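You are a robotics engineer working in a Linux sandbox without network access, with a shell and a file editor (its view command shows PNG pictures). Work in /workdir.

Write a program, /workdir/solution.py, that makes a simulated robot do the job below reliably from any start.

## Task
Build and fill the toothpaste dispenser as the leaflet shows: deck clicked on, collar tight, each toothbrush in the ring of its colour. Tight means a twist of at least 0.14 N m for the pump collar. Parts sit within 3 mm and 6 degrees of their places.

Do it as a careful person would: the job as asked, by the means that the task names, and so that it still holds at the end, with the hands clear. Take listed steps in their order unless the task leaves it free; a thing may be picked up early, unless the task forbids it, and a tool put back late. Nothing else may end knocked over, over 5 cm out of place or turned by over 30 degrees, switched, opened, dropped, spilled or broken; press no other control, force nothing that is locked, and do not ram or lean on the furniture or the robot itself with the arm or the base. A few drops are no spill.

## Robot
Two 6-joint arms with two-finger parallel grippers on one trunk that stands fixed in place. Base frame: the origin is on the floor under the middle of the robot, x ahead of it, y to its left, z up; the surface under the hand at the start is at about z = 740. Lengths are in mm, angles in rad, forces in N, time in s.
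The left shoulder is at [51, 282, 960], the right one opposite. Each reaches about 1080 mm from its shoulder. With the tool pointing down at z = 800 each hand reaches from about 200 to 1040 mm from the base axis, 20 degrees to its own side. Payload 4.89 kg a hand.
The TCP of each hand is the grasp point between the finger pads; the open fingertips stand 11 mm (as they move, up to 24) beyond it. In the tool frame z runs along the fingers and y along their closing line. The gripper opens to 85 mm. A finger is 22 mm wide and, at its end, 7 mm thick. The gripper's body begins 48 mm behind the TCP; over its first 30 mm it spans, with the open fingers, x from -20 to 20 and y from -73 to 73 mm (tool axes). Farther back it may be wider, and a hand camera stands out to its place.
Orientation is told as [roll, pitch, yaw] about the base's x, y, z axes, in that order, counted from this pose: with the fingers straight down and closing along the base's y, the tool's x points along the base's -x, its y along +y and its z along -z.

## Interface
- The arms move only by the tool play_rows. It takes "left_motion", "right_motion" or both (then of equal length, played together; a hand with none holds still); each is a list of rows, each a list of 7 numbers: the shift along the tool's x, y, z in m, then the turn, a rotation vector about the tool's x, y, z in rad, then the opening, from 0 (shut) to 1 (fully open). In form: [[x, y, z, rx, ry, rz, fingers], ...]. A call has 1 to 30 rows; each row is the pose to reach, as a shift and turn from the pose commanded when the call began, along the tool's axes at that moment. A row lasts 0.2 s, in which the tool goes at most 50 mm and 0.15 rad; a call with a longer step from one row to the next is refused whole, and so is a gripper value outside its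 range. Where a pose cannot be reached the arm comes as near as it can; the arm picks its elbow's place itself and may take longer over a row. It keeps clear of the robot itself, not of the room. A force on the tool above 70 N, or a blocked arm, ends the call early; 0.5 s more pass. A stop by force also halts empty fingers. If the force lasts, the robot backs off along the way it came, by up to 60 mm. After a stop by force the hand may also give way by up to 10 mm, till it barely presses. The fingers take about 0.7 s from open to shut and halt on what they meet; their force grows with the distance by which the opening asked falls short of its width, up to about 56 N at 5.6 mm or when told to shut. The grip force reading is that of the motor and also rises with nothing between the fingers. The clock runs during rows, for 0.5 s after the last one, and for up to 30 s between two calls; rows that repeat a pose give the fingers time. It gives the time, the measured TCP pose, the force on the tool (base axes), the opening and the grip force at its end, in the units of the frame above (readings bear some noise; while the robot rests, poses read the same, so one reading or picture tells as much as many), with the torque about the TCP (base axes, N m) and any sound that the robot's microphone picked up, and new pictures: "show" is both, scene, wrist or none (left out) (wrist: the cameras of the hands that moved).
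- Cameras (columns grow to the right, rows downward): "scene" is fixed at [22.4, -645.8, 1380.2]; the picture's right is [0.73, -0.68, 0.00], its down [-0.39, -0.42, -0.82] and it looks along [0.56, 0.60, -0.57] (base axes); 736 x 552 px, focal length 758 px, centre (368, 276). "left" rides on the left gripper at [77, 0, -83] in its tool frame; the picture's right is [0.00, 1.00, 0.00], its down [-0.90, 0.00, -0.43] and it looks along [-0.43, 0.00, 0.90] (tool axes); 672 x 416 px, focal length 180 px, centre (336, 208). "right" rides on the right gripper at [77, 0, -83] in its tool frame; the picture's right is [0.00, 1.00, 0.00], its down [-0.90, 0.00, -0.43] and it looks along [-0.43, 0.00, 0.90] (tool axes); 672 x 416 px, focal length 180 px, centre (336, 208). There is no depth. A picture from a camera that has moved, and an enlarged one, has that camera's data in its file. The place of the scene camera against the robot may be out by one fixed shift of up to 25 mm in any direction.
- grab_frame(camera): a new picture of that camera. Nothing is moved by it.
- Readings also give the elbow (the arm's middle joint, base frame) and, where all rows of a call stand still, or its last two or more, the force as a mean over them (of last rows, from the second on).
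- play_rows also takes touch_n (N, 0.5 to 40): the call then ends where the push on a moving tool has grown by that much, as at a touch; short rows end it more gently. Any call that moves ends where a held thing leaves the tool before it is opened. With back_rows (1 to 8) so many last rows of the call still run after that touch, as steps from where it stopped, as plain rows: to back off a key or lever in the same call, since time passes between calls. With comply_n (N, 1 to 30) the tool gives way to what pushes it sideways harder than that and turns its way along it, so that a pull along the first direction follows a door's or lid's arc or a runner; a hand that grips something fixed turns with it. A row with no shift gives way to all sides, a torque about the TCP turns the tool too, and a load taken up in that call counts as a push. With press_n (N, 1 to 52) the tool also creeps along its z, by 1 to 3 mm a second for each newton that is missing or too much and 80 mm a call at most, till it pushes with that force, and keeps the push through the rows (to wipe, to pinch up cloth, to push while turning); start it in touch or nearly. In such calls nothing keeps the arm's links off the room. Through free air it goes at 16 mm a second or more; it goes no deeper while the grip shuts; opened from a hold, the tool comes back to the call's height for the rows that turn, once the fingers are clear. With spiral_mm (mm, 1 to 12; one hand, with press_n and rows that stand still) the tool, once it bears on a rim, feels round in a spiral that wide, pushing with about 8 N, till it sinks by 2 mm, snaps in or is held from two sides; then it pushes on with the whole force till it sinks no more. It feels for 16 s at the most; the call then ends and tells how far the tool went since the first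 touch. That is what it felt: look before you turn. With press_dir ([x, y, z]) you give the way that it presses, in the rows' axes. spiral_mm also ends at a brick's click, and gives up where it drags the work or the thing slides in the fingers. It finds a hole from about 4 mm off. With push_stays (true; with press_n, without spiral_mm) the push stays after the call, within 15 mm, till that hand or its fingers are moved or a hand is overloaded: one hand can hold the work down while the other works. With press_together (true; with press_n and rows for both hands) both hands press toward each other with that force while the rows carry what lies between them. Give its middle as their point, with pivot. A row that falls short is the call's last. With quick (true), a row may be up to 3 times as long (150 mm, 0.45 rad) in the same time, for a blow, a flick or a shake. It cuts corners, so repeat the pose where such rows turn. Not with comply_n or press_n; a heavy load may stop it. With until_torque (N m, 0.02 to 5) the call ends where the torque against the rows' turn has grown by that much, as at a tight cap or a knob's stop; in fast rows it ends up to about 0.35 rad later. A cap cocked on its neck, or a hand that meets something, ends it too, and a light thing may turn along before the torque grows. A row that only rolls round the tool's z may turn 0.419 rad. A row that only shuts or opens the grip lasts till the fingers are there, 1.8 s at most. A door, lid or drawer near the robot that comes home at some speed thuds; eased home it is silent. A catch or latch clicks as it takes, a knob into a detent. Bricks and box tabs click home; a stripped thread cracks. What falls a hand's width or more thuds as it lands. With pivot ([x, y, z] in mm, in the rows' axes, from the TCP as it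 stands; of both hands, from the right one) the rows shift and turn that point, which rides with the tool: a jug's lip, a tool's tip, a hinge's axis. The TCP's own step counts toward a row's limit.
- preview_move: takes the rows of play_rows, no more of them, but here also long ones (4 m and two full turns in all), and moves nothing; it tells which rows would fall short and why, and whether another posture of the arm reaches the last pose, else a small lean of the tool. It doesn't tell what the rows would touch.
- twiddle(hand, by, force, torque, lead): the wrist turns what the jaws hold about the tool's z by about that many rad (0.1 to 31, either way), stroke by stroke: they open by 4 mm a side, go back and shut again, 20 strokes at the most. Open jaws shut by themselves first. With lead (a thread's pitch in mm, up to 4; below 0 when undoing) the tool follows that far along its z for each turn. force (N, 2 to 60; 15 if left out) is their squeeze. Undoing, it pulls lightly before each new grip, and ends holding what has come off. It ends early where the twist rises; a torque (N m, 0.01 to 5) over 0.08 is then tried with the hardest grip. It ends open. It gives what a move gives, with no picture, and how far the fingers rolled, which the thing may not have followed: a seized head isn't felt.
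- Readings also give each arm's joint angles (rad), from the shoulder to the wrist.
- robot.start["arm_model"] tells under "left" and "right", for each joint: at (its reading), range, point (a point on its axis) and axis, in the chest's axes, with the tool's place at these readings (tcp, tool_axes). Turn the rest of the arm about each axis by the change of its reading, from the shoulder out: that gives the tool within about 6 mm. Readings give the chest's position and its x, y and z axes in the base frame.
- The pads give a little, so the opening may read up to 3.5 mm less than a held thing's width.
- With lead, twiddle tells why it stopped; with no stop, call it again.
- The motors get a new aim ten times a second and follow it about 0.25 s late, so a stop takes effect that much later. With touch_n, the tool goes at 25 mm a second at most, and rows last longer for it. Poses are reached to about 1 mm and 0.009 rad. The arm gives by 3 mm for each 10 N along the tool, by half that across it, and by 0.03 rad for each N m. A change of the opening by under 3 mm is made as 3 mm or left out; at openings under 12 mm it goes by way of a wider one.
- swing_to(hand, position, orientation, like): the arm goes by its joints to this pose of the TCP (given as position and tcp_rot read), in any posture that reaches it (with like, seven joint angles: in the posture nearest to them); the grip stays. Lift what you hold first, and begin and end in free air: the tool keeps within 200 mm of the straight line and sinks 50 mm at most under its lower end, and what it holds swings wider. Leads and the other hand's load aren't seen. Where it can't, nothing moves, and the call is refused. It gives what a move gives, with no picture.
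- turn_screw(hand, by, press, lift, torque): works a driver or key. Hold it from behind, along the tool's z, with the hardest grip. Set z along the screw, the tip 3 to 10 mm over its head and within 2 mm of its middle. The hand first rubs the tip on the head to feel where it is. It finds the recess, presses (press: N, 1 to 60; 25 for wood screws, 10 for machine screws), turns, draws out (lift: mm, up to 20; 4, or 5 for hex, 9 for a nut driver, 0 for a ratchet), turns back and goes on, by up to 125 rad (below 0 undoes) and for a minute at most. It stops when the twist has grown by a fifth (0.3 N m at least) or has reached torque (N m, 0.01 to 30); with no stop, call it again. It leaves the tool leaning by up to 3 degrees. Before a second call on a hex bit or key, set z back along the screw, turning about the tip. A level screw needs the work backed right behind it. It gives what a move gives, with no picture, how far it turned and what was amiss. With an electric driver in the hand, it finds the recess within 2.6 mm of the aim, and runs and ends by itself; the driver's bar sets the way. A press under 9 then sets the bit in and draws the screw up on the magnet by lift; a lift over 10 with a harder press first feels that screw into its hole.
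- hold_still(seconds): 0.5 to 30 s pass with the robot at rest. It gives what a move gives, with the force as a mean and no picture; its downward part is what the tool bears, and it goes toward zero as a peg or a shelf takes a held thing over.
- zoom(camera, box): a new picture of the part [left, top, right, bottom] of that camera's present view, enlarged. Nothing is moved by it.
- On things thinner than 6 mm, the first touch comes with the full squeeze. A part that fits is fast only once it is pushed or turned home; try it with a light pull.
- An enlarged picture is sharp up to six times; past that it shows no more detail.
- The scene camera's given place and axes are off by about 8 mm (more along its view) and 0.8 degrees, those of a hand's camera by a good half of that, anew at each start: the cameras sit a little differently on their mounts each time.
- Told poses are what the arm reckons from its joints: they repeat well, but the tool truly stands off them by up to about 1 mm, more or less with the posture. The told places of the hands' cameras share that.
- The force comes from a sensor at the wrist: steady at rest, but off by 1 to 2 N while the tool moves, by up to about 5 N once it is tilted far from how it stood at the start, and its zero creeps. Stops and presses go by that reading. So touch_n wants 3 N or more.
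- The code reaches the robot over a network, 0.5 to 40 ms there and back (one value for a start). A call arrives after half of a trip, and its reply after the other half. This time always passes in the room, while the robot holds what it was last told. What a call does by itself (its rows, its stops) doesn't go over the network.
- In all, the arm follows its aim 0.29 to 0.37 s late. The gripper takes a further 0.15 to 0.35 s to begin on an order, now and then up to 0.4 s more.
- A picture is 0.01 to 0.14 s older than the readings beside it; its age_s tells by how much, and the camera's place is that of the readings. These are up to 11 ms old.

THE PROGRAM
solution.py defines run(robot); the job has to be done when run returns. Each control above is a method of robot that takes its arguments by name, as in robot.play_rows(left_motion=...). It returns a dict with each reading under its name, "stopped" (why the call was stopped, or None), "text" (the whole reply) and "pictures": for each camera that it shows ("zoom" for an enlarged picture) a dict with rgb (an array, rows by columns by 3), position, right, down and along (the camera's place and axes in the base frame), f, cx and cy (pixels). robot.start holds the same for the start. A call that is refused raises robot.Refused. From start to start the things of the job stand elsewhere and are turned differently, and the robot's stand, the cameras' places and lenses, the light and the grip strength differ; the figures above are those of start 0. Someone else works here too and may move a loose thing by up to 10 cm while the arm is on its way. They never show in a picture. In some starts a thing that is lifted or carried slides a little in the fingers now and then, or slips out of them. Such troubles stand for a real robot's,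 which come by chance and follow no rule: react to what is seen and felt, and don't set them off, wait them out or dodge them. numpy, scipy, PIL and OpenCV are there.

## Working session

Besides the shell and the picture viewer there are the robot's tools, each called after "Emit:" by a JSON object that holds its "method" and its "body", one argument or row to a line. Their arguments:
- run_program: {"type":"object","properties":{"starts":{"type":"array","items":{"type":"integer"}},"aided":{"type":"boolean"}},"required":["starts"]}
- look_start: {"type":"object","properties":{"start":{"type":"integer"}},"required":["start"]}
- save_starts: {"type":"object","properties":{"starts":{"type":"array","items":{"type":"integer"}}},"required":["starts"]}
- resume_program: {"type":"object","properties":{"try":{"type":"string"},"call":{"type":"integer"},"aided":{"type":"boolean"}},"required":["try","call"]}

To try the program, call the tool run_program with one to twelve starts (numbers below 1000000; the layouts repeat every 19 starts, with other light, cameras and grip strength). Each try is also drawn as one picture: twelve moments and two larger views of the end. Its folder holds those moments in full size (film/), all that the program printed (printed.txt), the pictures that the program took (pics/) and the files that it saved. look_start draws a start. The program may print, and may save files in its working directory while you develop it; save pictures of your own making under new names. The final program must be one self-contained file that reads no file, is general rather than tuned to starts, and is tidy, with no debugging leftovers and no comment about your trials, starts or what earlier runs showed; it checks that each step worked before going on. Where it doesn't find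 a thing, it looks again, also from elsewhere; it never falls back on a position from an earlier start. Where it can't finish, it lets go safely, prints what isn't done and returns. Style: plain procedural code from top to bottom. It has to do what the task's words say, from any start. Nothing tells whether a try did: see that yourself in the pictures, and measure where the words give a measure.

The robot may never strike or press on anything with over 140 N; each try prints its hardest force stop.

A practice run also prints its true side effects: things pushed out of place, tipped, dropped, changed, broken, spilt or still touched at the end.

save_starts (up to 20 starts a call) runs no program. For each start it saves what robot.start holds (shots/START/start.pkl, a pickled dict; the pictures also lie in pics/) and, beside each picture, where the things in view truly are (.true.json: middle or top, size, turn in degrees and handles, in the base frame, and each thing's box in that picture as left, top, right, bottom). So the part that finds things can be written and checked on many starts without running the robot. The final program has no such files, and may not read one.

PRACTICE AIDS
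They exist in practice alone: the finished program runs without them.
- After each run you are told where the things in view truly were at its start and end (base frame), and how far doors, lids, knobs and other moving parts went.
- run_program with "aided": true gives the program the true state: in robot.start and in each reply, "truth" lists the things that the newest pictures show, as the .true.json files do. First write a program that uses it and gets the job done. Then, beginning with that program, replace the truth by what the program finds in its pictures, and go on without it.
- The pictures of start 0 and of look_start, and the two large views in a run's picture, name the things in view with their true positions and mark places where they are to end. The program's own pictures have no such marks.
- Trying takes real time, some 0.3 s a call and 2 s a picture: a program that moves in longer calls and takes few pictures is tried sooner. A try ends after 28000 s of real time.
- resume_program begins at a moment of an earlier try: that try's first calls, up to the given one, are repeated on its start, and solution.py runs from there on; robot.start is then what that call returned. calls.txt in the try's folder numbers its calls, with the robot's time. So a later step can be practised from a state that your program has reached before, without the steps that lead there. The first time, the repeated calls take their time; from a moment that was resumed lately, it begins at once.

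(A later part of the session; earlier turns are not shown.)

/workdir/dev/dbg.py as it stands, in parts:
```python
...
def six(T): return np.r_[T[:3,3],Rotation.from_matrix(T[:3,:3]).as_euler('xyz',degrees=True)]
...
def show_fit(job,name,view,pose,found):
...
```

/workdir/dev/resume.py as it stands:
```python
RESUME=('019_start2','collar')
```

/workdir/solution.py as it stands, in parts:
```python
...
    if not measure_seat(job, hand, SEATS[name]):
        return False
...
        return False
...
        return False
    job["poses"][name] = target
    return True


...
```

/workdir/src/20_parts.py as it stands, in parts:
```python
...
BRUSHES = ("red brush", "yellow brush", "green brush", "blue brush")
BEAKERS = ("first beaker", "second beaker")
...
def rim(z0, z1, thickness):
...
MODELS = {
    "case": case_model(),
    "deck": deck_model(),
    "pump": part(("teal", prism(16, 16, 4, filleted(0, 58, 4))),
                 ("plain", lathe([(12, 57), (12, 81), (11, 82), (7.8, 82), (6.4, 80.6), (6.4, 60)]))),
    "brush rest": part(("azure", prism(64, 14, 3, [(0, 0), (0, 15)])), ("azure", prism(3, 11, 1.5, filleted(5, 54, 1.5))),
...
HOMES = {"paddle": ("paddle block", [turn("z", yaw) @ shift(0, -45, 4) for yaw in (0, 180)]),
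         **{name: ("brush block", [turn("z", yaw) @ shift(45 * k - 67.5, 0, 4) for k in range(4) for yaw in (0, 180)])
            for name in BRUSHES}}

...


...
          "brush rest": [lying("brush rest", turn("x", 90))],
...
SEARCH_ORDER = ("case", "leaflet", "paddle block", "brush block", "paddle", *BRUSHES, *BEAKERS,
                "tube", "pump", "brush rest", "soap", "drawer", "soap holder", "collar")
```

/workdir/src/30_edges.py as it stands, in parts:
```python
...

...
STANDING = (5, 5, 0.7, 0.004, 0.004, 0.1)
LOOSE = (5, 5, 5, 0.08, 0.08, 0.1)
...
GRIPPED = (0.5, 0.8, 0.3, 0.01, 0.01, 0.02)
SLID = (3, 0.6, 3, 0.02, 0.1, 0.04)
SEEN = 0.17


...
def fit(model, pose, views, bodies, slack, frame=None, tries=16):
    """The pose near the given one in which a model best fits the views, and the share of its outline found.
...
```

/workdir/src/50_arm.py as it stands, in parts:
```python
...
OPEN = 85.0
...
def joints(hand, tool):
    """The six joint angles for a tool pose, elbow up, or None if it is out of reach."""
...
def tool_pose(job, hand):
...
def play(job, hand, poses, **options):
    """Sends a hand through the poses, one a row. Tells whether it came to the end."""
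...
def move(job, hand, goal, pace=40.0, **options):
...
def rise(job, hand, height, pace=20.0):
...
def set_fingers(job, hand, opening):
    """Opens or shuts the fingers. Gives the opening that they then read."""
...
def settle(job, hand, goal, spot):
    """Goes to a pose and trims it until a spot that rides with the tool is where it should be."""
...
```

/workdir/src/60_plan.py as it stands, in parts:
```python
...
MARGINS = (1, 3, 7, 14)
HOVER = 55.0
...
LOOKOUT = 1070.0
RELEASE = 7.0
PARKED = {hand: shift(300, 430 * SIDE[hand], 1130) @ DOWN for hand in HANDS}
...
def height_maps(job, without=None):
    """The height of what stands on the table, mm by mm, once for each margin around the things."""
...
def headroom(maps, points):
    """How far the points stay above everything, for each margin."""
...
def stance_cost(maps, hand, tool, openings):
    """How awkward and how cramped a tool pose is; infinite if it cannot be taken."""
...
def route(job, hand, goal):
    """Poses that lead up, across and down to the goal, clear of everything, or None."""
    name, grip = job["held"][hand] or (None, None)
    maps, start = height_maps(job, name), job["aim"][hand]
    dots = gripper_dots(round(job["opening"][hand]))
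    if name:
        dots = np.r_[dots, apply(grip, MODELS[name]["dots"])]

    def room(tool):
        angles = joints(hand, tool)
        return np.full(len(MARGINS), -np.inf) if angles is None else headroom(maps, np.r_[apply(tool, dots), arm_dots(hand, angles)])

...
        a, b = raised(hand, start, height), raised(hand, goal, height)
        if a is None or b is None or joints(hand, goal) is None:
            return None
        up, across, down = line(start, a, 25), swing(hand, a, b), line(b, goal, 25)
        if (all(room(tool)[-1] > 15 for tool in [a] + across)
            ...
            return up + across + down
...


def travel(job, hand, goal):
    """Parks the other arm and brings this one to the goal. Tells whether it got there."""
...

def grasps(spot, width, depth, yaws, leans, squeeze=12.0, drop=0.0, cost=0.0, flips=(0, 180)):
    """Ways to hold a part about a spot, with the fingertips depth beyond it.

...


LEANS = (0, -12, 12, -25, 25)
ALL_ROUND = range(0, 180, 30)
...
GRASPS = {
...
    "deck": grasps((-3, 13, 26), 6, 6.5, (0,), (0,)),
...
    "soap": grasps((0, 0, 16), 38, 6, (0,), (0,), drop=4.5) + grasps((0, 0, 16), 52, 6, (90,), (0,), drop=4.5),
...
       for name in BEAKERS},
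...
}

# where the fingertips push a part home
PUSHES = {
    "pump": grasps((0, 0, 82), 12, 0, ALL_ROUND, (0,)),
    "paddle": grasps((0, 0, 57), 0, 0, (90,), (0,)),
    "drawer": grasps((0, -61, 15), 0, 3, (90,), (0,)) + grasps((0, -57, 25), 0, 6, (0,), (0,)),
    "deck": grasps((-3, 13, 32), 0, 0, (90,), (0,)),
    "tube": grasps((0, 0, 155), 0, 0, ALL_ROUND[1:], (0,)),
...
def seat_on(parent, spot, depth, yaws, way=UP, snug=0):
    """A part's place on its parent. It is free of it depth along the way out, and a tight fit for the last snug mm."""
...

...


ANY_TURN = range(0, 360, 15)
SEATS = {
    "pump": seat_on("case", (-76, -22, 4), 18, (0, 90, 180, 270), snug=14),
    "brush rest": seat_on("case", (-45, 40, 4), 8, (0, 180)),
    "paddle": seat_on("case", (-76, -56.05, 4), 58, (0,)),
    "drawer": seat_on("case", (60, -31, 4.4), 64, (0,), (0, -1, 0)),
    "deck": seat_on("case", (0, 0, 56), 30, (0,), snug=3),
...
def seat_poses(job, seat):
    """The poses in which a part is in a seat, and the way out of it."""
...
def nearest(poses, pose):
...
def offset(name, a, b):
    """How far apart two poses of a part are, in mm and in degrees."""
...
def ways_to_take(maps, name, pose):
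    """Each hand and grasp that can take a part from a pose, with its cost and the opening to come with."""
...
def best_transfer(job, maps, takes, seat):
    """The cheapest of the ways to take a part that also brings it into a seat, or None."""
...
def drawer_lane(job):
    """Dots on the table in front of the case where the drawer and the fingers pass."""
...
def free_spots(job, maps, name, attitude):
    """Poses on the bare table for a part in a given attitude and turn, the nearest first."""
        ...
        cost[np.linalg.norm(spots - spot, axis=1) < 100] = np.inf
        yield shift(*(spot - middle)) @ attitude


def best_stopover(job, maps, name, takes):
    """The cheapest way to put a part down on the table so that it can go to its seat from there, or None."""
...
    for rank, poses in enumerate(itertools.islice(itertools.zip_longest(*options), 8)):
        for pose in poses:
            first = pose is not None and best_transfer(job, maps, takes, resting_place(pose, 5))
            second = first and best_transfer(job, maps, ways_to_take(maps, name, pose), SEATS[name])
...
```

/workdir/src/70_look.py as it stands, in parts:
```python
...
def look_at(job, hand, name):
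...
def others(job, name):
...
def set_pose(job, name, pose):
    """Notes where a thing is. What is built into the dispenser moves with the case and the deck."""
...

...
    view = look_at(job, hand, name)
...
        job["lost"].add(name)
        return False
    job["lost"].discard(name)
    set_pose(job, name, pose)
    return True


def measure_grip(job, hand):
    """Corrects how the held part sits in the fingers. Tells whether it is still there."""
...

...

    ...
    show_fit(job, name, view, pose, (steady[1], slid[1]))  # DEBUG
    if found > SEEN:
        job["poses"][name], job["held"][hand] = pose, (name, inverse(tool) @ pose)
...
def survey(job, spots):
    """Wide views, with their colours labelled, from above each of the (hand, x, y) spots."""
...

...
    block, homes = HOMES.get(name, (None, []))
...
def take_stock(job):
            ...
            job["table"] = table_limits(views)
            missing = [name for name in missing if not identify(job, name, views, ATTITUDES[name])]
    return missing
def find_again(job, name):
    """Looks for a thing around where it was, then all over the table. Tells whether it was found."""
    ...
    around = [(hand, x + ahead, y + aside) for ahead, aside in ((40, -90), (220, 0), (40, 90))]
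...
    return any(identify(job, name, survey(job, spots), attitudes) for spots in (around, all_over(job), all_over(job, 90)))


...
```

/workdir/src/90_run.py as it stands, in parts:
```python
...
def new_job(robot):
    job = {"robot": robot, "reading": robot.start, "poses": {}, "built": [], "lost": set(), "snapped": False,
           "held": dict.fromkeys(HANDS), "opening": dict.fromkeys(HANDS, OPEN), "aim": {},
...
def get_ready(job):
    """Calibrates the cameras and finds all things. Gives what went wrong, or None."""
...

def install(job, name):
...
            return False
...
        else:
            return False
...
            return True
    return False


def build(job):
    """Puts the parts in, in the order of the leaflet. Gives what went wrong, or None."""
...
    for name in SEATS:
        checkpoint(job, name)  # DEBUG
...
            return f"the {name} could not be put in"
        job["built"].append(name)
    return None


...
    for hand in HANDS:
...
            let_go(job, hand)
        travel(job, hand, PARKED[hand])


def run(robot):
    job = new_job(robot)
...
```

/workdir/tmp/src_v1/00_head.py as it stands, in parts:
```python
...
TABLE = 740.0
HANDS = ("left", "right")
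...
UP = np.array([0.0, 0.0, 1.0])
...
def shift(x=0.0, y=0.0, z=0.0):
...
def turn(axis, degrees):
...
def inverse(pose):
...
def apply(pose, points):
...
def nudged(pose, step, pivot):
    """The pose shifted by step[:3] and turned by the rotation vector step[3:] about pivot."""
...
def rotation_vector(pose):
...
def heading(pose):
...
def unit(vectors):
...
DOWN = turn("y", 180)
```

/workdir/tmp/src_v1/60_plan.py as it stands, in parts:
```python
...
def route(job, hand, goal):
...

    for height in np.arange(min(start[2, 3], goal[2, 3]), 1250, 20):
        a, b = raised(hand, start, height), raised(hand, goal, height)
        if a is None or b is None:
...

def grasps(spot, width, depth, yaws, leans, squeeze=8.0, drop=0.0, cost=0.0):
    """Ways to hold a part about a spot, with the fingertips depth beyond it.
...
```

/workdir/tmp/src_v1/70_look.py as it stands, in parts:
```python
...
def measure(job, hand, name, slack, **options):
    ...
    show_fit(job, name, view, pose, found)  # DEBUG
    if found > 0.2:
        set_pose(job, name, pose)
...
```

```bash
cd /workdir; python3 - <<'E'
p='src/20_parts.py';s=open(p).read()
a=s.index('ATTITUDES =');b=s.index('SEARCH_ORDER')
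s=s[:a]+'''

def lying(name, rotation, height=0.0):
    """A part turned over and resting at a height above the table."""
    return shift(z=TABLE + height - apply(rotation, MODELS[name]["faces"])[..., 2].min()) @ rotation


# how things lie on the table at first, and how else they may lie after a fall
ATTITUDES = {**{name: [] if name in HOMES else [shift(z=TABLE)] for name in MODELS},
             "tube": [shift(z=TABLE + 13) @ turn("x", 96.3) @ shift(z=-77.5)]}
FALLEN = {"pump": [lying("pump", turn("x", 90))],
          "collar": [lying("collar", turn("x", 90))],
          "brush rest": [lying("brush rest", turn("x", tip)) for tip in (90,)],
          "paddle": [lying("paddle", turn("x", 90), height) for height in (0, 30)],
          **{name: [lying(name, turn("x", 86.1))] for name in BEAKERS},
          **{name: [lying(name, turn("x", 89.5) @ turn("z", roll)) for roll in (90, 180, 270)] for name in BRUSHES}}
'''+s[b:]
s=s.replace('[lying("brush rest", turn("x", tip)) for tip in (90,)]','[lying("brush rest", turn("x", 90))]')
open(p,'w').write(s)

p='src/30_edges.py';s=open(p).read()
s=s.replace('SEATED = (0.8, 0.8, 0.2, 0.002, 0.002, 0.01)','SEATED = (0.8, 0.8, 0.2, 0.005, 0.005, 0.02)')
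s=s.replace('STANDING = (5','# how far a thing may be from where it is believed to be: shifts along x, y, z and turns about them\nSTANDING = (5')
s=s.replace('0.02, 0.1, 0.04)\n','0.02, 0.1, 0.04)\nSEEN = 0.17\n')
open(p,'w').write(s)

p='src/70_look.py';s=open(p).read()
a=s.index('def measure(');b=s.index('def measure_grip(')
s=s[:a]+'''def measure(job, hand, name, *slacks):
    """Corrects the pose of a thing from a new picture, within the least slack that will do. Tells whether it was seen."""
    view = look_at(job, hand, name)
    fits = [fit(MODELS[name], job["poses"][name], [view], others(job, name), slack) for slack in slacks]
    pose, found = fits[-1] if fits[-1][1] > 1.15 * fits[0][1] else fits[0]
    show_fit(job, name, view, pose, [f[1] for f in fits])  # DEBUG
    if found < SEEN:
        job["lost"].add(name)
        return False
    job["lost"].discard(name)
    set_pose(job, name, pose)
    return True


'''+s[b:]
s=s.replace('found > 0.2','found > SEEN')
s=s.replace('''def identify(job, name, views):
    """Finds a thing in wide views. Tells whether it is there."""''','''def identify(job, name, views, attitudes):
    """Finds a thing in wide views, in its block or in one of the attitudes. Tells whether it is there."""''')
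s=s.replace('''    attitudes = [shift(z=TABLE) @ attitude for attitude in ATTITUDES.get(name, [np.eye(4)])]
''','')
s=s.replace('if not identify(job, name, views)]','if not identify(job, name, views, ATTITUDES[name])]')
s=s.replace('''    return any(identify(job, name, survey(job, spots)) for spots''','''    attitudes = ATTITUDES[name] + FALLEN.get(name, [])
    return any(identify(job, name, survey(job, spots), attitudes) for spots''')
s+='''

def find_lost(job):
    return all(find_again(job, name) for name in sorted(job["lost"]))
'''
open(p,'w').write(s)

p='src/60_plan.py';s=open(p).read()
a=s.index('GRASPS = {');b=s.index('# where the fingertips')
s=s[:a]+'''STEEP = (-55, -45, -35, 35, 45, 55)
ACROSS = (-90, 90)
GRASPS = {
    "pump": (grasps((0, 0, 50), 32, 10, (0, 90), LEANS, drop=12) + grasps((0, 0, 35), 32, 10, (90,), ACROSS)
             + grasps((0, 0, 74), 24, 7, ALL_ROUND, (*LEANS, -45, 45), drop=12, cost=4)),
    "brush rest": (grasps((0, 0, 43), 6, 11, (90,), LEANS) + grasps((0, 0, 45), 6, 4, (90,), STEEP, cost=1)
                   + grasps((0, 0, 43), 22, 11, (0,), (*LEANS, -38, 38), cost=2) + grasps((0, 0, 30), 6, 8, (90,), ACROSS)),
    "paddle": (grasps((0, 0, 52), 52, 7, (90,), LEANS, drop=17) + grasps((0, 0, 30), 52, 0.9, (90,), ACROSS)
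               + grasps((0, 0, 36), 52, -9.8, (90,), (-45, 45), drop=25, cost=8)),
    "drawer": (grasps((0, -48, 15), 14, 8, (90,), (0,), drop=8, flips=(180,))
               + grasps((0, -46, 15), 14, 7, (90,), (10, 20), drop=30, cost=2, flips=(180,))
               + grasps((0, -39.6, 20), 20.8, 8, (0,), (0,), drop=44, cost=3)),
    "deck": grasps((-3, 13, 26), 6, 9, (0,), (0,)),
    "collar": (grasps((0, 0, 9), 38, 6, ALL_ROUND, (0,), drop=5) + grasps((0, 0, 8.5), 38, 8, (90,), ACROSS)
               + grasps((0, 0, 12), 38, 3, ALL_ROUND, (*LEANS[1:], -45, 45), drop=5, cost=2)),
    "soap holder": grasps((0, 0, 12), 62, 6, (90,), (0,), drop=2) + grasps((0, 0, 12), 62, 5, (90,), LEANS[1:3], drop=3, cost=2),
    "soap": grasps((0, 0, 16), 38, 6, (0,), (0,), drop=4.5) + grasps((0, 0, 16), 52, 6, (90,), (0,), drop=4.5),
    "tube": grasps((0, 0, 50), 35, 7, (90,), (*STEEP, -96, 96)),
    **{name: grasps((0, 0, 72), 54, 10, ALL_ROUND, LEANS, squeeze=4) + grasps((0, 0, 66), 53.5, 8, (90,), (*STEEP, -86, 86), squeeze=4)
       for name in BEAKERS},
    **{name: (grasps((0, 0, 171), 12, 11, (90,), (*LEANS, -38, 38)) + grasps((0, -4.5, 171), 14, 11, (0,), LEANS, drop=6, cost=4)
              + grasps((0, 0, 168), 12, -6.5, (90,), (-45, 45), drop=8, cost=8)
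              + grasps((0, -4.5, 168), 14, -6.5, (0,), (-45, 45), drop=8, cost=8)
              + grasps((0, 0, 100), 13, 4, (0, 90), ACROSS)) for name in BRUSHES},
}

'''+s[b:]
s=s.replace('6, 9, (0,), (0,)),','6, 6.5, (0,), (0,)),')
s=s.replace('''    attitude, best = ATTITUDES.get(name, [np.eye(4)])[:1], None
    options = [free_spots(job, maps, name, turn("z", yaw) @ pose) for yaw in range(0, 360, 45) for pose in attitude]
''','''    present, best = job["poses"][name], None
    attitudes = ATTITUDES[name] + [pose for pose in FALLEN.get(name, []) if pose[2, :3] @ present[2, :3] > 0.7]
    options = [free_spots(job, maps, name, turn("z", yaw) @ pose) for yaw in range(0, 360, 45) for pose in attitudes]
''').replace('(spot - middle + TABLE * UP)','(spot - middle)')
s=s.replace('''{**seat_on(None, (0, 0, 0), 5, ()), "poses": [pose]})''','resting_place(pose, 5))')
s=s.replace('''

ANY_TURN =''','''

def resting_place(pose, depth):
    return {"parent": None, "poses": [pose], "depth": depth, "way": UP, "snug": 0}


ANY_TURN =''')
s=s.replace('''    for height in np.arange(min(start[2, 3], goal[2, 3]), 1250, 20):
''','''    hanging = max(-(dots @ tool[2, :3]).min() for tool in (start, goal))
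    for height in np.arange(max(min(start[2, 3], goal[2, 3]), TABLE + CRUISE + hanging), 1250, 20):
''').replace('HOVER = 55.0\n','HOVER = 55.0\nCRUISE = 95.0\n')
open(p,'w').write(s)
E
cat > src/80_handle.py <<'E'


# ---------------------------------------------------------------- taking and placing

GIVE = np.array([0.2, 0.2, 0.48])
SEARCH = [radius * np.array([np.cos(angle), np.sin(angle)])
          for radius, count in ((0, 2), (0.6, 5), (1.3, 9)) for angle in np.arange(count) * 2.4 + np.pi]


def force_on(job, hand):
    return np.array(job["reading"][hand + "_contact_force"])


def ease_off(job, hand, idle):
    """Takes the load off a hand until its force reads as it did when idle."""
    for _ in range(4):
        job["aim"][hand] = tool = tool_pose(job, hand)
        load = (force_on(job, hand) - idle) @ tool[:3, :3]
        if np.linalg.norm(load) < 2.5:
            return
        move(job, hand, tool @ shift(*(load * GIVE)), 8)


def press_down(job, hand, force):
    """Pushes down firmly, then eases off. Tells whether a snap was heard."""
    idle, aim = force_on(job, hand), job["aim"][hand]
    play(job, hand, [aim] * 15, press_n=force, comply_n=3, press_dir=(-aim[2, :3]).tolist())
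    snapped = any(sound in job["reading"]["text"] for sound in ("snap", "click"))
    note(job, "pressed", force_on(job, hand), (tool_pose(job, hand) - aim)[:3, 3])  # DEBUG
    ease_off(job, hand, idle)
    return snapped


def advance(job, hand, way, length):
    """Feels ahead against the way, slowly at both ends. Tells whether nothing was met."""
    start = job["aim"][hand]
    steps = [step for k, step in enumerate(np.arange(1.2, length, 1.2)) if step < 5 or step > length - 5 or k % 3 == 0]
    return play(job, hand, [shift(*(-way * step)) @ start for step in [*steps, length]], touch_n=4)


def withdraw(job, hand):
    """Lifts the hand off, and opens it wide on the way."""
    rise(job, hand, 45, 10)
    job["opening"][hand] = OPEN
    rise(job, hand, 20, 6)


def holding(job, hand):
    """Whether the fingers still have the part between them. If not, it has to be looked for."""
    if job["held"][hand] and job["reading"][hand + "_gripper_width"] < job["opening"][hand] + 1.2:
        job["lost"].add(job["held"][hand][0])
        job["held"][hand] = None
        withdraw(job, hand)
    return job["held"][hand] is not None


def let_go(job, hand):
    """Opens the fingers a little and lifts the hand off."""
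    name, grip = job["held"][hand]
    job["poses"][name], job["held"][hand] = tool_pose(job, hand) @ grip, None
    set_fingers(job, hand, job["reading"][hand + "_gripper_width"] + RELEASE)
    withdraw(job, hand)


def take(job, name, plan):
    """Grips a part and lifts it, unless it is no longer where it was. Tells whether the hand holds it."""
    hand, grasp = plan["hand"], plan["grasp"]

    def still_there(tolerance):
        believed = job["poses"][name]
        return measure(job, hand, name, STANDING, LOOSE) and max(offset(name, believed, job["poses"][name])) < tolerance

    if not (travel(job, hand, shift(z=HOVER) @ job["poses"][name] @ grasp["tool"]) and still_there(8)):
        return False
    tool = job["poses"][name] @ grasp["tool"]
    set_fingers(job, hand, plan["opening"])
    if move(job, hand, shift(z=35) @ tool) and move(job, hand, tool, 4, touch_n=6) and still_there(5):
        width = set_fingers(job, hand, grasp["width"] - grasp["squeeze"])
        note(job, "gripped", name, width, job["reading"][hand + "_gripper_force"], force_on(job, hand))  # DEBUG
        if abs(width - grasp["width"]) < 3:
            job["held"][hand] = name, inverse(tool_pose(job, hand)) @ job["poses"][name]
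            plan["origin"] = job["poses"][name]
            rise(job, hand, HOVER, 12)
            return holding(job, hand)
        set_fingers(job, hand, plan["opening"])
    job["lost"].add(name)
    withdraw(job, hand)
    return False


def measure_seat(job, hand, seat):
    """Corrects the pose of what a seat belongs to. Tells whether that is still about where it was."""
    if seat["parent"] is None:
        return True
    if not measure(job, hand, "deck" if "deck" in job["built"] else "case", STANDING):
        return False
    if seat["parent"] not in ("case", "deck"):
        measure(job, hand, seat["parent"], SEATED)
        job["lost"].discard(seat["parent"])
    return True


def remaining(job, plan):
    """The tool pose that puts the held part in its seat, the way out of the seat, and how far out the part is."""
    targets, way = seat_poses(job, plan["seat"])
    target, grip = nearest(targets, plan["target"]), job["held"][plan["hand"]][1]
    return target @ inverse(grip), way, (tool_pose(job, plan["hand"]) @ grip - target)[:3, 3] @ way


def bring(job, plan):
    """Carries the held part to the mouth of its seat. Tells whether it got there."""
    hand, seat = plan["hand"], plan["seat"]
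    measure_grip(job, hand)
    if seat is SEATS["deck"]:
        # from right above, the deck would hide the case
        ahead = job["poses"]["case"][:3, 1] * np.sign(job["poses"]["case"][0, 1])
        if not (travel(job, hand, shift(*(70 * UP - 130 * ahead)) @ remaining(job, plan)[0]) and measure_seat(job, hand, seat)):
            return False
    goal, way, _ = remaining(job, plan)
    return travel(job, hand, shift(*(way * (seat["depth"] + 5) + 12 * UP)) @ goal)


def feel_in(job, plan):
    """Feels the held part into its seat, trying a little aside where it meets the rim. Tells whether it went in."""
    hand, seat = plan["hand"], plan["seat"]
    drop = plan["grasp"]["drop"] if seat["parent"] else 0
    for aside in SEARCH:
        if not (holding(job, hand) and (seat is SEATS["deck"] or measure_seat(job, hand, seat))):
            return False
        measure_grip(job, hand)
        (goal, way, left), grip = remaining(job, plan), job["held"][hand][1]
        note(job, "insert", job["held"][hand][0], aside, "left", round(left, 2), "off", (tool_pose(job, hand) @ grip - goal @ grip)[:3, 3])  # DEBUG
        if left < max(drop, seat["snug"]) + 2:
            return True
        level = way[2] < 0.5
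        if level and left < seat["depth"] - 3:
            advance(job, hand, way, min(left - drop, 26))
            continue
        out = min(left, seat["depth"]) + 2.5
        if out > left:
            move(job, hand, shift(*(way * (out - left))) @ job["aim"][hand])
        across = unit(np.cross(way, UP if level else goal[:3, 1]))
        goal = shift(*(way * out + aside @ [np.cross(across, way), across])) @ goal
        settle(job, hand, goal, apply(grip, (0, seat["depth"] / 2 * level, 0)))
        advance(job, hand, way, 8 if level else out - (drop or -1.5))
    return False


def transfer(job, name, plan):
    """Takes a part and puts it into the seat of a plan, or else back. Tells whether it went into the seat."""
    hand = plan["hand"]
    note(job, "=== transfer", name, hand, round(plan["cost"], 1), plan["opening"], six(plan["grasp"]["tool"]), plan["seat"]["parent"])  # DEBUG
    if not take(job, name, plan):
        return False
    back = {**plan, "seat": resting_place(plan["origin"], 38 if name in HOMES else 5), "target": plan["origin"]}
    for attempt in (plan, plan, back):
        if bring(job, attempt) and feel_in(job, attempt):
            if attempt["seat"] is SEATS[name] and name in ("deck", "tube"):
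                job["snapped"] |= press_down(job, hand, 35)
                measure_grip(job, hand)
                note(job, "left", remaining(job, plan)[2])  # DEBUG
            let_go(job, hand)
            return attempt is plan
        if not holding(job, hand):
            return False
        _, way, left = remaining(job, attempt)
        move(job, hand, shift(*(way * max(attempt["seat"]["depth"] + 5 - left, 0))) @ job["aim"][hand], 8)
        find_lost(job)
    return False


def in_the_way(job):
    """The loose parts that lie where the drawer has to pass."""
    return [name for name in SEATS if name != "drawer" and name not in job["built"]
            and headroom(height_maps({"poses": {name: job["poses"][name]}}), drawer_lane(job))[1] < -2]


def next_move(job, name):
    """The part to move next, and the plan for it, so that the named part gets nearer to its seat. None if there is none."""
    if name == "drawer" and (obstacles := in_the_way(job)):
        candidates = obstacles
    else:
        maps = height_maps(job, name)
        if plan := best_transfer(job, maps, ways_to_take(maps, name, job["poses"][name]), SEATS[name]):
            return name, plan
        middles = {other: apply(job["poses"][other], MODELS[other]["middle"]) for other in SEATS if other not in job["built"]}
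        candidates = sorted(middles, key=lambda other: np.linalg.norm(middles[other] - middles[name]))[:3]
    for other in candidates:
        maps = height_maps(job, other)
        if plan := best_stopover(job, maps, other, ways_to_take(maps, other, job["poses"][other])):
            return other, plan
    return None
E
cat > src/85_finish.py <<'E'


# ---------------------------------------------------------------- pushing home, tightening and checking

TIGHT = 0.24


def own_seat(job, name):
    """The pose of a part in its seat, the way out of the seat, and how far out the part is."""
    targets, way = seat_poses(job, SEATS[name])
    target = nearest(targets, job["poses"][name])
    return target, way, (job["poses"][name] - target)[:3, 3] @ way


def entered(job, name):
    """Whether a part is at least some way into its seat."""
    target, way, left = own_seat(job, name)
    distance, angle = offset(name, job["poses"][name], shift(*(way * left)) @ target)
    return left < SEATS[name]["depth"] - 1 and distance < 8 and angle < 12


def push_home(job, name):
    """Pushes a part home with the fingertips. Gives the hand that felt it go home, or None."""
    maps, (target, way, left) = height_maps(job, name), own_seat(job, name)
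    start = shift(*(way * (max(left, 0) + 5)))
    options = [(sum(stance_cost(maps, hand, pose @ push["tool"], (push["width"],)) for pose in (target, start @ target))
                + np.allclose(job["aim"][hand], PARKED[hand]), hand, push) for hand in HANDS for push in PUSHES[name]]
    cost, hand, push = min(options, key=lambda option: option[0])
    if cost == np.inf:
        return None
    goal, home = target @ push["tool"], False
    job["opening"][hand] = push["width"]
    if travel(job, hand, shift(z=15) @ start @ goal) and move(job, hand, start @ goal, 3, touch_n=4):
        advance(job, hand, way, max(left, 0) + 5.7)
        if SEATS[name]["snug"]:
            job["snapped"] |= press_down(job, hand, 50)
        home = abs((tool_pose(job, hand) - goal)[:3, 3] @ way) < 2
        note(job, "pushed", hand, cost, (tool_pose(job, hand) - goal)[:3, 3] @ way)  # DEBUG
        move(job, hand, shift(*(3 * way)) @ job["aim"][hand])
    withdraw(job, hand)
    if not home and measure_seat(job, hand, SEATS[name]):
        measure(job, hand, name, LOOSE)
    return hand if home else None


def widest_arc(job, middle):
    """The hand and the longest run of tool poses, 10 degrees apart, through which it can turn about a spot."""
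    maps, arcs = height_maps(job, "collar"), []
    for hand in HANDS:
        tools = [shift(*middle) @ DOWN @ turn("z", angle) for angle in range(0, 360, 10)]
        free = [stance_cost(maps, hand, tool, (38 + RELEASE,)) < np.inf and abs(joints(hand, tool)[5]) < 2.6
                and joints(hand, shift(z=HOVER) @ tool) is not None for tool in tools]
        for is_free, run in itertools.groupby(zip(tools * 2, free * 2), key=lambda pair: pair[1]):
            if is_free:
                arcs.append((hand, [tool for tool, _ in run]))
    return max(arcs, key=lambda arc: len(arc[1]) - 10 * np.allclose(job["aim"][arc[0]], PARKED[arc[0]]), default=(None, []))


def twist_on(job, hand):
    """The torque against a clockwise turn about the tool's axis, as a mean of a few readings."""
    moments = []
    for _ in range(3):
        job["reading"] = job["robot"].hold_still(seconds=0.5)
        moments.append(job["reading"][hand + "_moment"])
    return -np.mean(moments, axis=0) @ job["aim"][hand][:3, 2]


def roll(job, hand, degrees, pace, **options):
    start = job["aim"][hand]
    angles = np.linspace(0, degrees, int(abs(degrees) / pace) + 2)[1:]
    return play(job, hand, [start @ turn("z", angle) for angle in angles], **options)


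def tighten(job):
    """Screws the collar down stroke by stroke, then twists it tight. Gives the hand that felt it tight, or None."""
    target, _, left = own_seat(job, "collar")
    seated = (target @ GRASPS["collar"][0]["tool"])[:3, 3]
    hand, arc = widest_arc(job, seated)
    if len(arc) < 9:
        return None
    first, stroke, twist = shift(z=max(left, 0)) @ arc[0], 10 * (len(arc) - 6), 0.0
    job["opening"][hand] = 38 + RELEASE
    if travel(job, hand, shift(z=25) @ first) and move(job, hand, first, 3, touch_n=5):
        for _ in range(30):
            idle_force, idle_twist = force_on(job, hand), twist_on(job, hand)
            if abs(set_fingers(job, hand, 26) - 38) > 3:
                break
            met = not roll(job, hand, stroke, 4, press_n=6, until_torque=0.07)
            note(job, "stroke", stroke, heading(tool_pose(job, hand)), tool_pose(job, hand)[:3, 3] - seated, twist_on(job, hand) - idle_twist, force_on(job, hand))  # DEBUG
            for _ in range(20 * met):
                if (twist := twist_on(job, hand) - idle_twist) > TIGHT:
                    break
                note(job, "twist", twist, heading(tool_pose(job, hand)), force_on(job, hand))  # DEBUG
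                roll(job, hand, 2, 2)
            note(job, "final twist", twist)  # DEBUG
            ease_off(job, hand, idle_force)
            set_fingers(job, hand, 38 + RELEASE)
            if twist > TIGHT:
                break
            roll(job, hand, -((heading(first) - heading(job["aim"][hand]) + 10) % 360 - 10), 7.5)
    withdraw(job, hand)
    if twist < TIGHT and measure_seat(job, hand, SEATS["collar"]):
        measure(job, hand, "collar", LOOSE)
    return hand if twist > TIGHT else None


def in_place(job, hand, name):
    """Looks whether a part sits in its seat."""
    if name != "deck" and not measure_seat(job, hand, SEATS[name]):
        return False
    target = job["poses"][name] = own_seat(job, name)[0]
    if not measure(job, hand, name, SEATED, LOOSE):
        return False
    distance, angle = offset(name, job["poses"][name], target)
    note(job, "placed", name, distance, angle)  # DEBUG
    if distance > 3 or angle > 5:
        return False
    job["poses"][name] = target
    return True
E
python3 - <<'E'
p='/workdir/src/90_run.py';s=open(p).read()
s=s.replace('"lost": set(),','"lost": set(), "snapped": False,')
a=s.index('def build(')
s=s[:a]+'''def install(job, name):
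    """Brings a part into its seat, starting over from where things are when a step fails. Tells whether it is in."""
    for _ in range(10):
        if any(job["held"].values()) or not find_lost(job):
            return False
        if name == "collar" and entered(job, name):
            hand = tighten(job)
        elif name in PUSHES and entered(job, name):
            hand = push_home(job, name)
        elif step := next_move(job, name):
            done = transfer(job, *step) and step[1]["seat"] is SEATS[name]
            hand = step[1]["hand"] if done and name not in ("collar", *PUSHES) else None
        else:
            return False
        if hand and in_place(job, hand, name):
            return True
    return False


def build(job):
    """Puts the parts in, in the order of the leaflet. Gives what went wrong, or None."""
    job["built"].append("case")
    for name in SEATS:
        checkpoint(job, name)  # DEBUG
        if not install(job, name):
            return f"the {name} could not be put in"
        job["built"].append(name)
    return None


def stand_down(job):
    """Sets down whatever a hand still holds and takes both hands clear."""
    for hand in HANDS:
        if holding(job, hand):
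            move(job, hand, shift(z=TABLE - job["aim"][hand][2, 3]) @ job["aim"][hand], 4, touch_n=4)
            let_go(job, hand)
        travel(job, hand, PARKED[hand])


def run(robot):
    job = new_job(robot)
    try:
        trouble = get_ready(job) or build(job)
    except robot.Refused as refusal:
        trouble = f"the robot refused a call ({refusal})"
    stand_down(job)
    if trouble:
        print(f"Stopped: {trouble}. Not done: {', '.join(name for name in SEATS if name not in job['built'])}.")
    else:
        print("The dispenser is built and filled.")
'''
open(p,'w').write(s)
p='/workdir/src/60_plan.py';s=open(p).read()
s=s.replace('squeeze=8.0','squeeze=12.0')
open(p,'w').write(s)
p='/workdir/src/85_finish.py';s=open(p).read()
s=s.replace('if name != "deck" and not measure_seat','if not measure_seat')
open(p,'w').write(s)
E
cat > dev/mock.py <<'E'
# kinematic dry run: real planning and motion code, perfect perception and contacts
exec(open('/workdir/dev/all.py').read())
class Mock:
    class Refused(Exception): pass
    def __init__(s,job): s.job=job;s.T={h:job['aim'][h].copy() for h in HANDS};s.w={h:85. for h in HANDS};s.t=0;s.width=0;s.turned=0
    def read(s,stopped=None):
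        r={'t':s.t,'stopped':stopped,'text':''}
        for h in HANDS:
            r[h+'_position']=s.T[h][:3,3];r[h+'_tcp_rot']=Rotation.from_matrix((s.T[h]@DOWN)[:3,:3]).as_euler('xyz');r[h+'_contact_force']=[0,0,0]
            r[h+'_moment']=[0,0,.3*(s.turned>18 and s.w[h]<39)];r[h+'_gripper_width']=s.w[h];r[h+'_gripper_force']=0
        return r
    def hold_still(s,seconds): s.t+=seconds;return s.read()
    def play_rows(s,**k):
        h='left' if 'left_motion' in k else 'right';B=s.T[h];assert len(k[h+'_motion'])<=30
        for r in k[h+'_motion']:
            T=B@nudged(np.eye(4),np.r_[np.array(r[:3])*1000,r[3:6]],np.zeros(3));d=inverse(s.T[h])@T
            assert np.linalg.norm(d[:3,3])<=50 and np.linalg.norm(rotation_vector(d))<=.15,('step',six(d))
            if joints(h,T) is None: s.job.setdefault('unreach',set()).add(s.job.get('now'))
            s.T[h]=T;s.t+=.2
            w=r[6]*85;s.w[h]=max(w,s.width) if s.w[h]>=s.width-1e-6 else w
            if 'until_torque' in k:
                s.turned+=np.linalg.norm(rotation_vector(d))
                if s.turned>18: return s.read('torque')
        s.t+=.5;return s.read()
LOG=[]
def note(job,*a):
    if a[0]=='=== transfer': LOG.append(f"{a[1][:3]}{'' if a[-1] else '*'}:{a[2][0]}{a[3]:.0f}")
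    if a[0]=='pushed': LOG.append(f'P{a[1][0]}{a[2]:.0f}')
    if a[0]=='stroke' and not LOG[-1].startswith('S'): LOG.append(f'S{a[1]}')
def checkpoint(job,name): job['now']=name
def measure(job,hand,name,*a): job['lost'].discard(name);return True
def measure_grip(job,hand): return True
def heard(job,hand): pass
def inspect(job): return []
def face_right(*a): return True
_take,_push,_tighten,_route=take,push_home,tighten,route
def take(job,name,plan): job['robot'].width=plan['grasp']['width'];return _take(job,name,plan)
def push_home(job,name): job['robot'].width=0;return _push(job,name)
def tighten(job): job['robot'].width=38;return _tighten(job)
def route(job,hand,goal):
    r=_route(job,hand,goal)
    if r is None: LOG.append('NOROUTE')
    return r
def dry(job):
    job['robot']=Mock(job);job['reading']=job['robot'].read();job['built']=[];job['snapped']=True;LOG.clear();t=time.time()
    r=build(job);stand_down(job);return f"{' '.join(LOG)} | {r} {job.get('unreach','')} {job['robot'].t:.0f}s cpu{time.time()-t:.0f}"
def stock():
    out={}
    for f in sorted(glob.glob('/workdir/runs/*/cp/pump.pkl')): out[int(f.split('start')[1].split('/')[0].split('_')[0])%19]=f
    return out
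if __name__=='__main__':
    for s,f in sorted(stock().items()):
        if len(sys.argv)>1 and str(s) not in sys.argv[1:]: continue
        print(s,dry(pickle.load(open(f,'rb'))))
E
dev/build.sh dev/none.py; python3 dev/mock.py
```

```text
1650 solution.py
2 pum:l0 Pl0 bru:l3 pad:l0 Pl2 dec*:r0 dra:r2 Pr0 dec:r0 Pr0 col:l1 S240 soa:r0 soa:r0 fir:r0 sec:r0 tub:l5 Pr1 red:r1 yel:r2 gre:r1 blu:r1 | None  701s cpu9
7 pum:l0 Pl0 bru:l1 pad:l0 Pl2 dec*:l0 dra:r3 Pr0 dec:l0 Pl0 col:l1 S240 soa:r0 soa:r0 fir:r0 sec:r0 tub:l5 Pl0 red:r2 yel:r3 gre:r2 blu:r1 | None  683s cpu8
```

```bash
cd /workdir && ls && wc -l src/*.py && cat dev/build.sh && cat tmp/lg.sh tmp/v.sh tmp/res.sh
```

```text
dev
pics
runs
shots
solution.py
src
start0
tmp
   74 src/00_head.py
   74 src/10_shapes.py
   91 src/20_parts.py
  152 src/30_edges.py
   83 src/40_camera.py
  153 src/45_detect.py
  144 src/50_arm.py
  271 src/60_plan.py
  160 src/70_look.py
  192 src/80_handle.py
  119 src/85_finish.py
   77 src/90_run.py
 1590 total
#!/bin/bash
# dev/build.sh [main]  -> debug build ; dev/build.sh final -> clean build
cd /workdir
if [ "$1" = final ]; then cat src/*.py | grep -v '# DEBUG' > solution.py; else cat src/*.py dev/dbg.py $1 > solution.py; fi
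python3 -m py_compile solution.py && rm -rf __pycache__; wc -l solution.py
#!/bin/bash
# tmp/lg.sh RUN FROM [N]
sed -n "/checkpoint $2/,\$p" /workdir/runs/$1/log.txt | sed 's/np.float64//g; s/  */ /g; s/stopped in row/row/; s/ (left hand)//; s/ (right hand)//; s/ c[0-9]*\]/]/; s/\([0-9]\.[0-9][0-9]\)[0-9]*/\1/g' | cut -c1-300 | head -${3:-60}
#!/bin/bash
# tmp/v.sh RUN COLS SCALE n...
d=$1;c=$2;s=$3;shift 3;python3 /workdir/tmp/mont.py $c $s $(for n in "$@"; do printf "/workdir/runs/$d/v/%03d.jpg " $n; done)
#!/bin/bash
# tmp/res.sh RUN NAME : build for resuming at a checkpoint, print the call number
cd /workdir; echo "RESUME=('$1','$2')" > dev/resume.py; cat $3 dev/none.py >> dev/resume.py; dev/build.sh dev/resume.py
t=$(grep "## checkpoint $2 t" runs/$1/log.txt | awk '{print $NF}'); awk -v t=$t '$2+0<=t+0.25{n=$0} END{print n}' runs/$1/calls.txt
```

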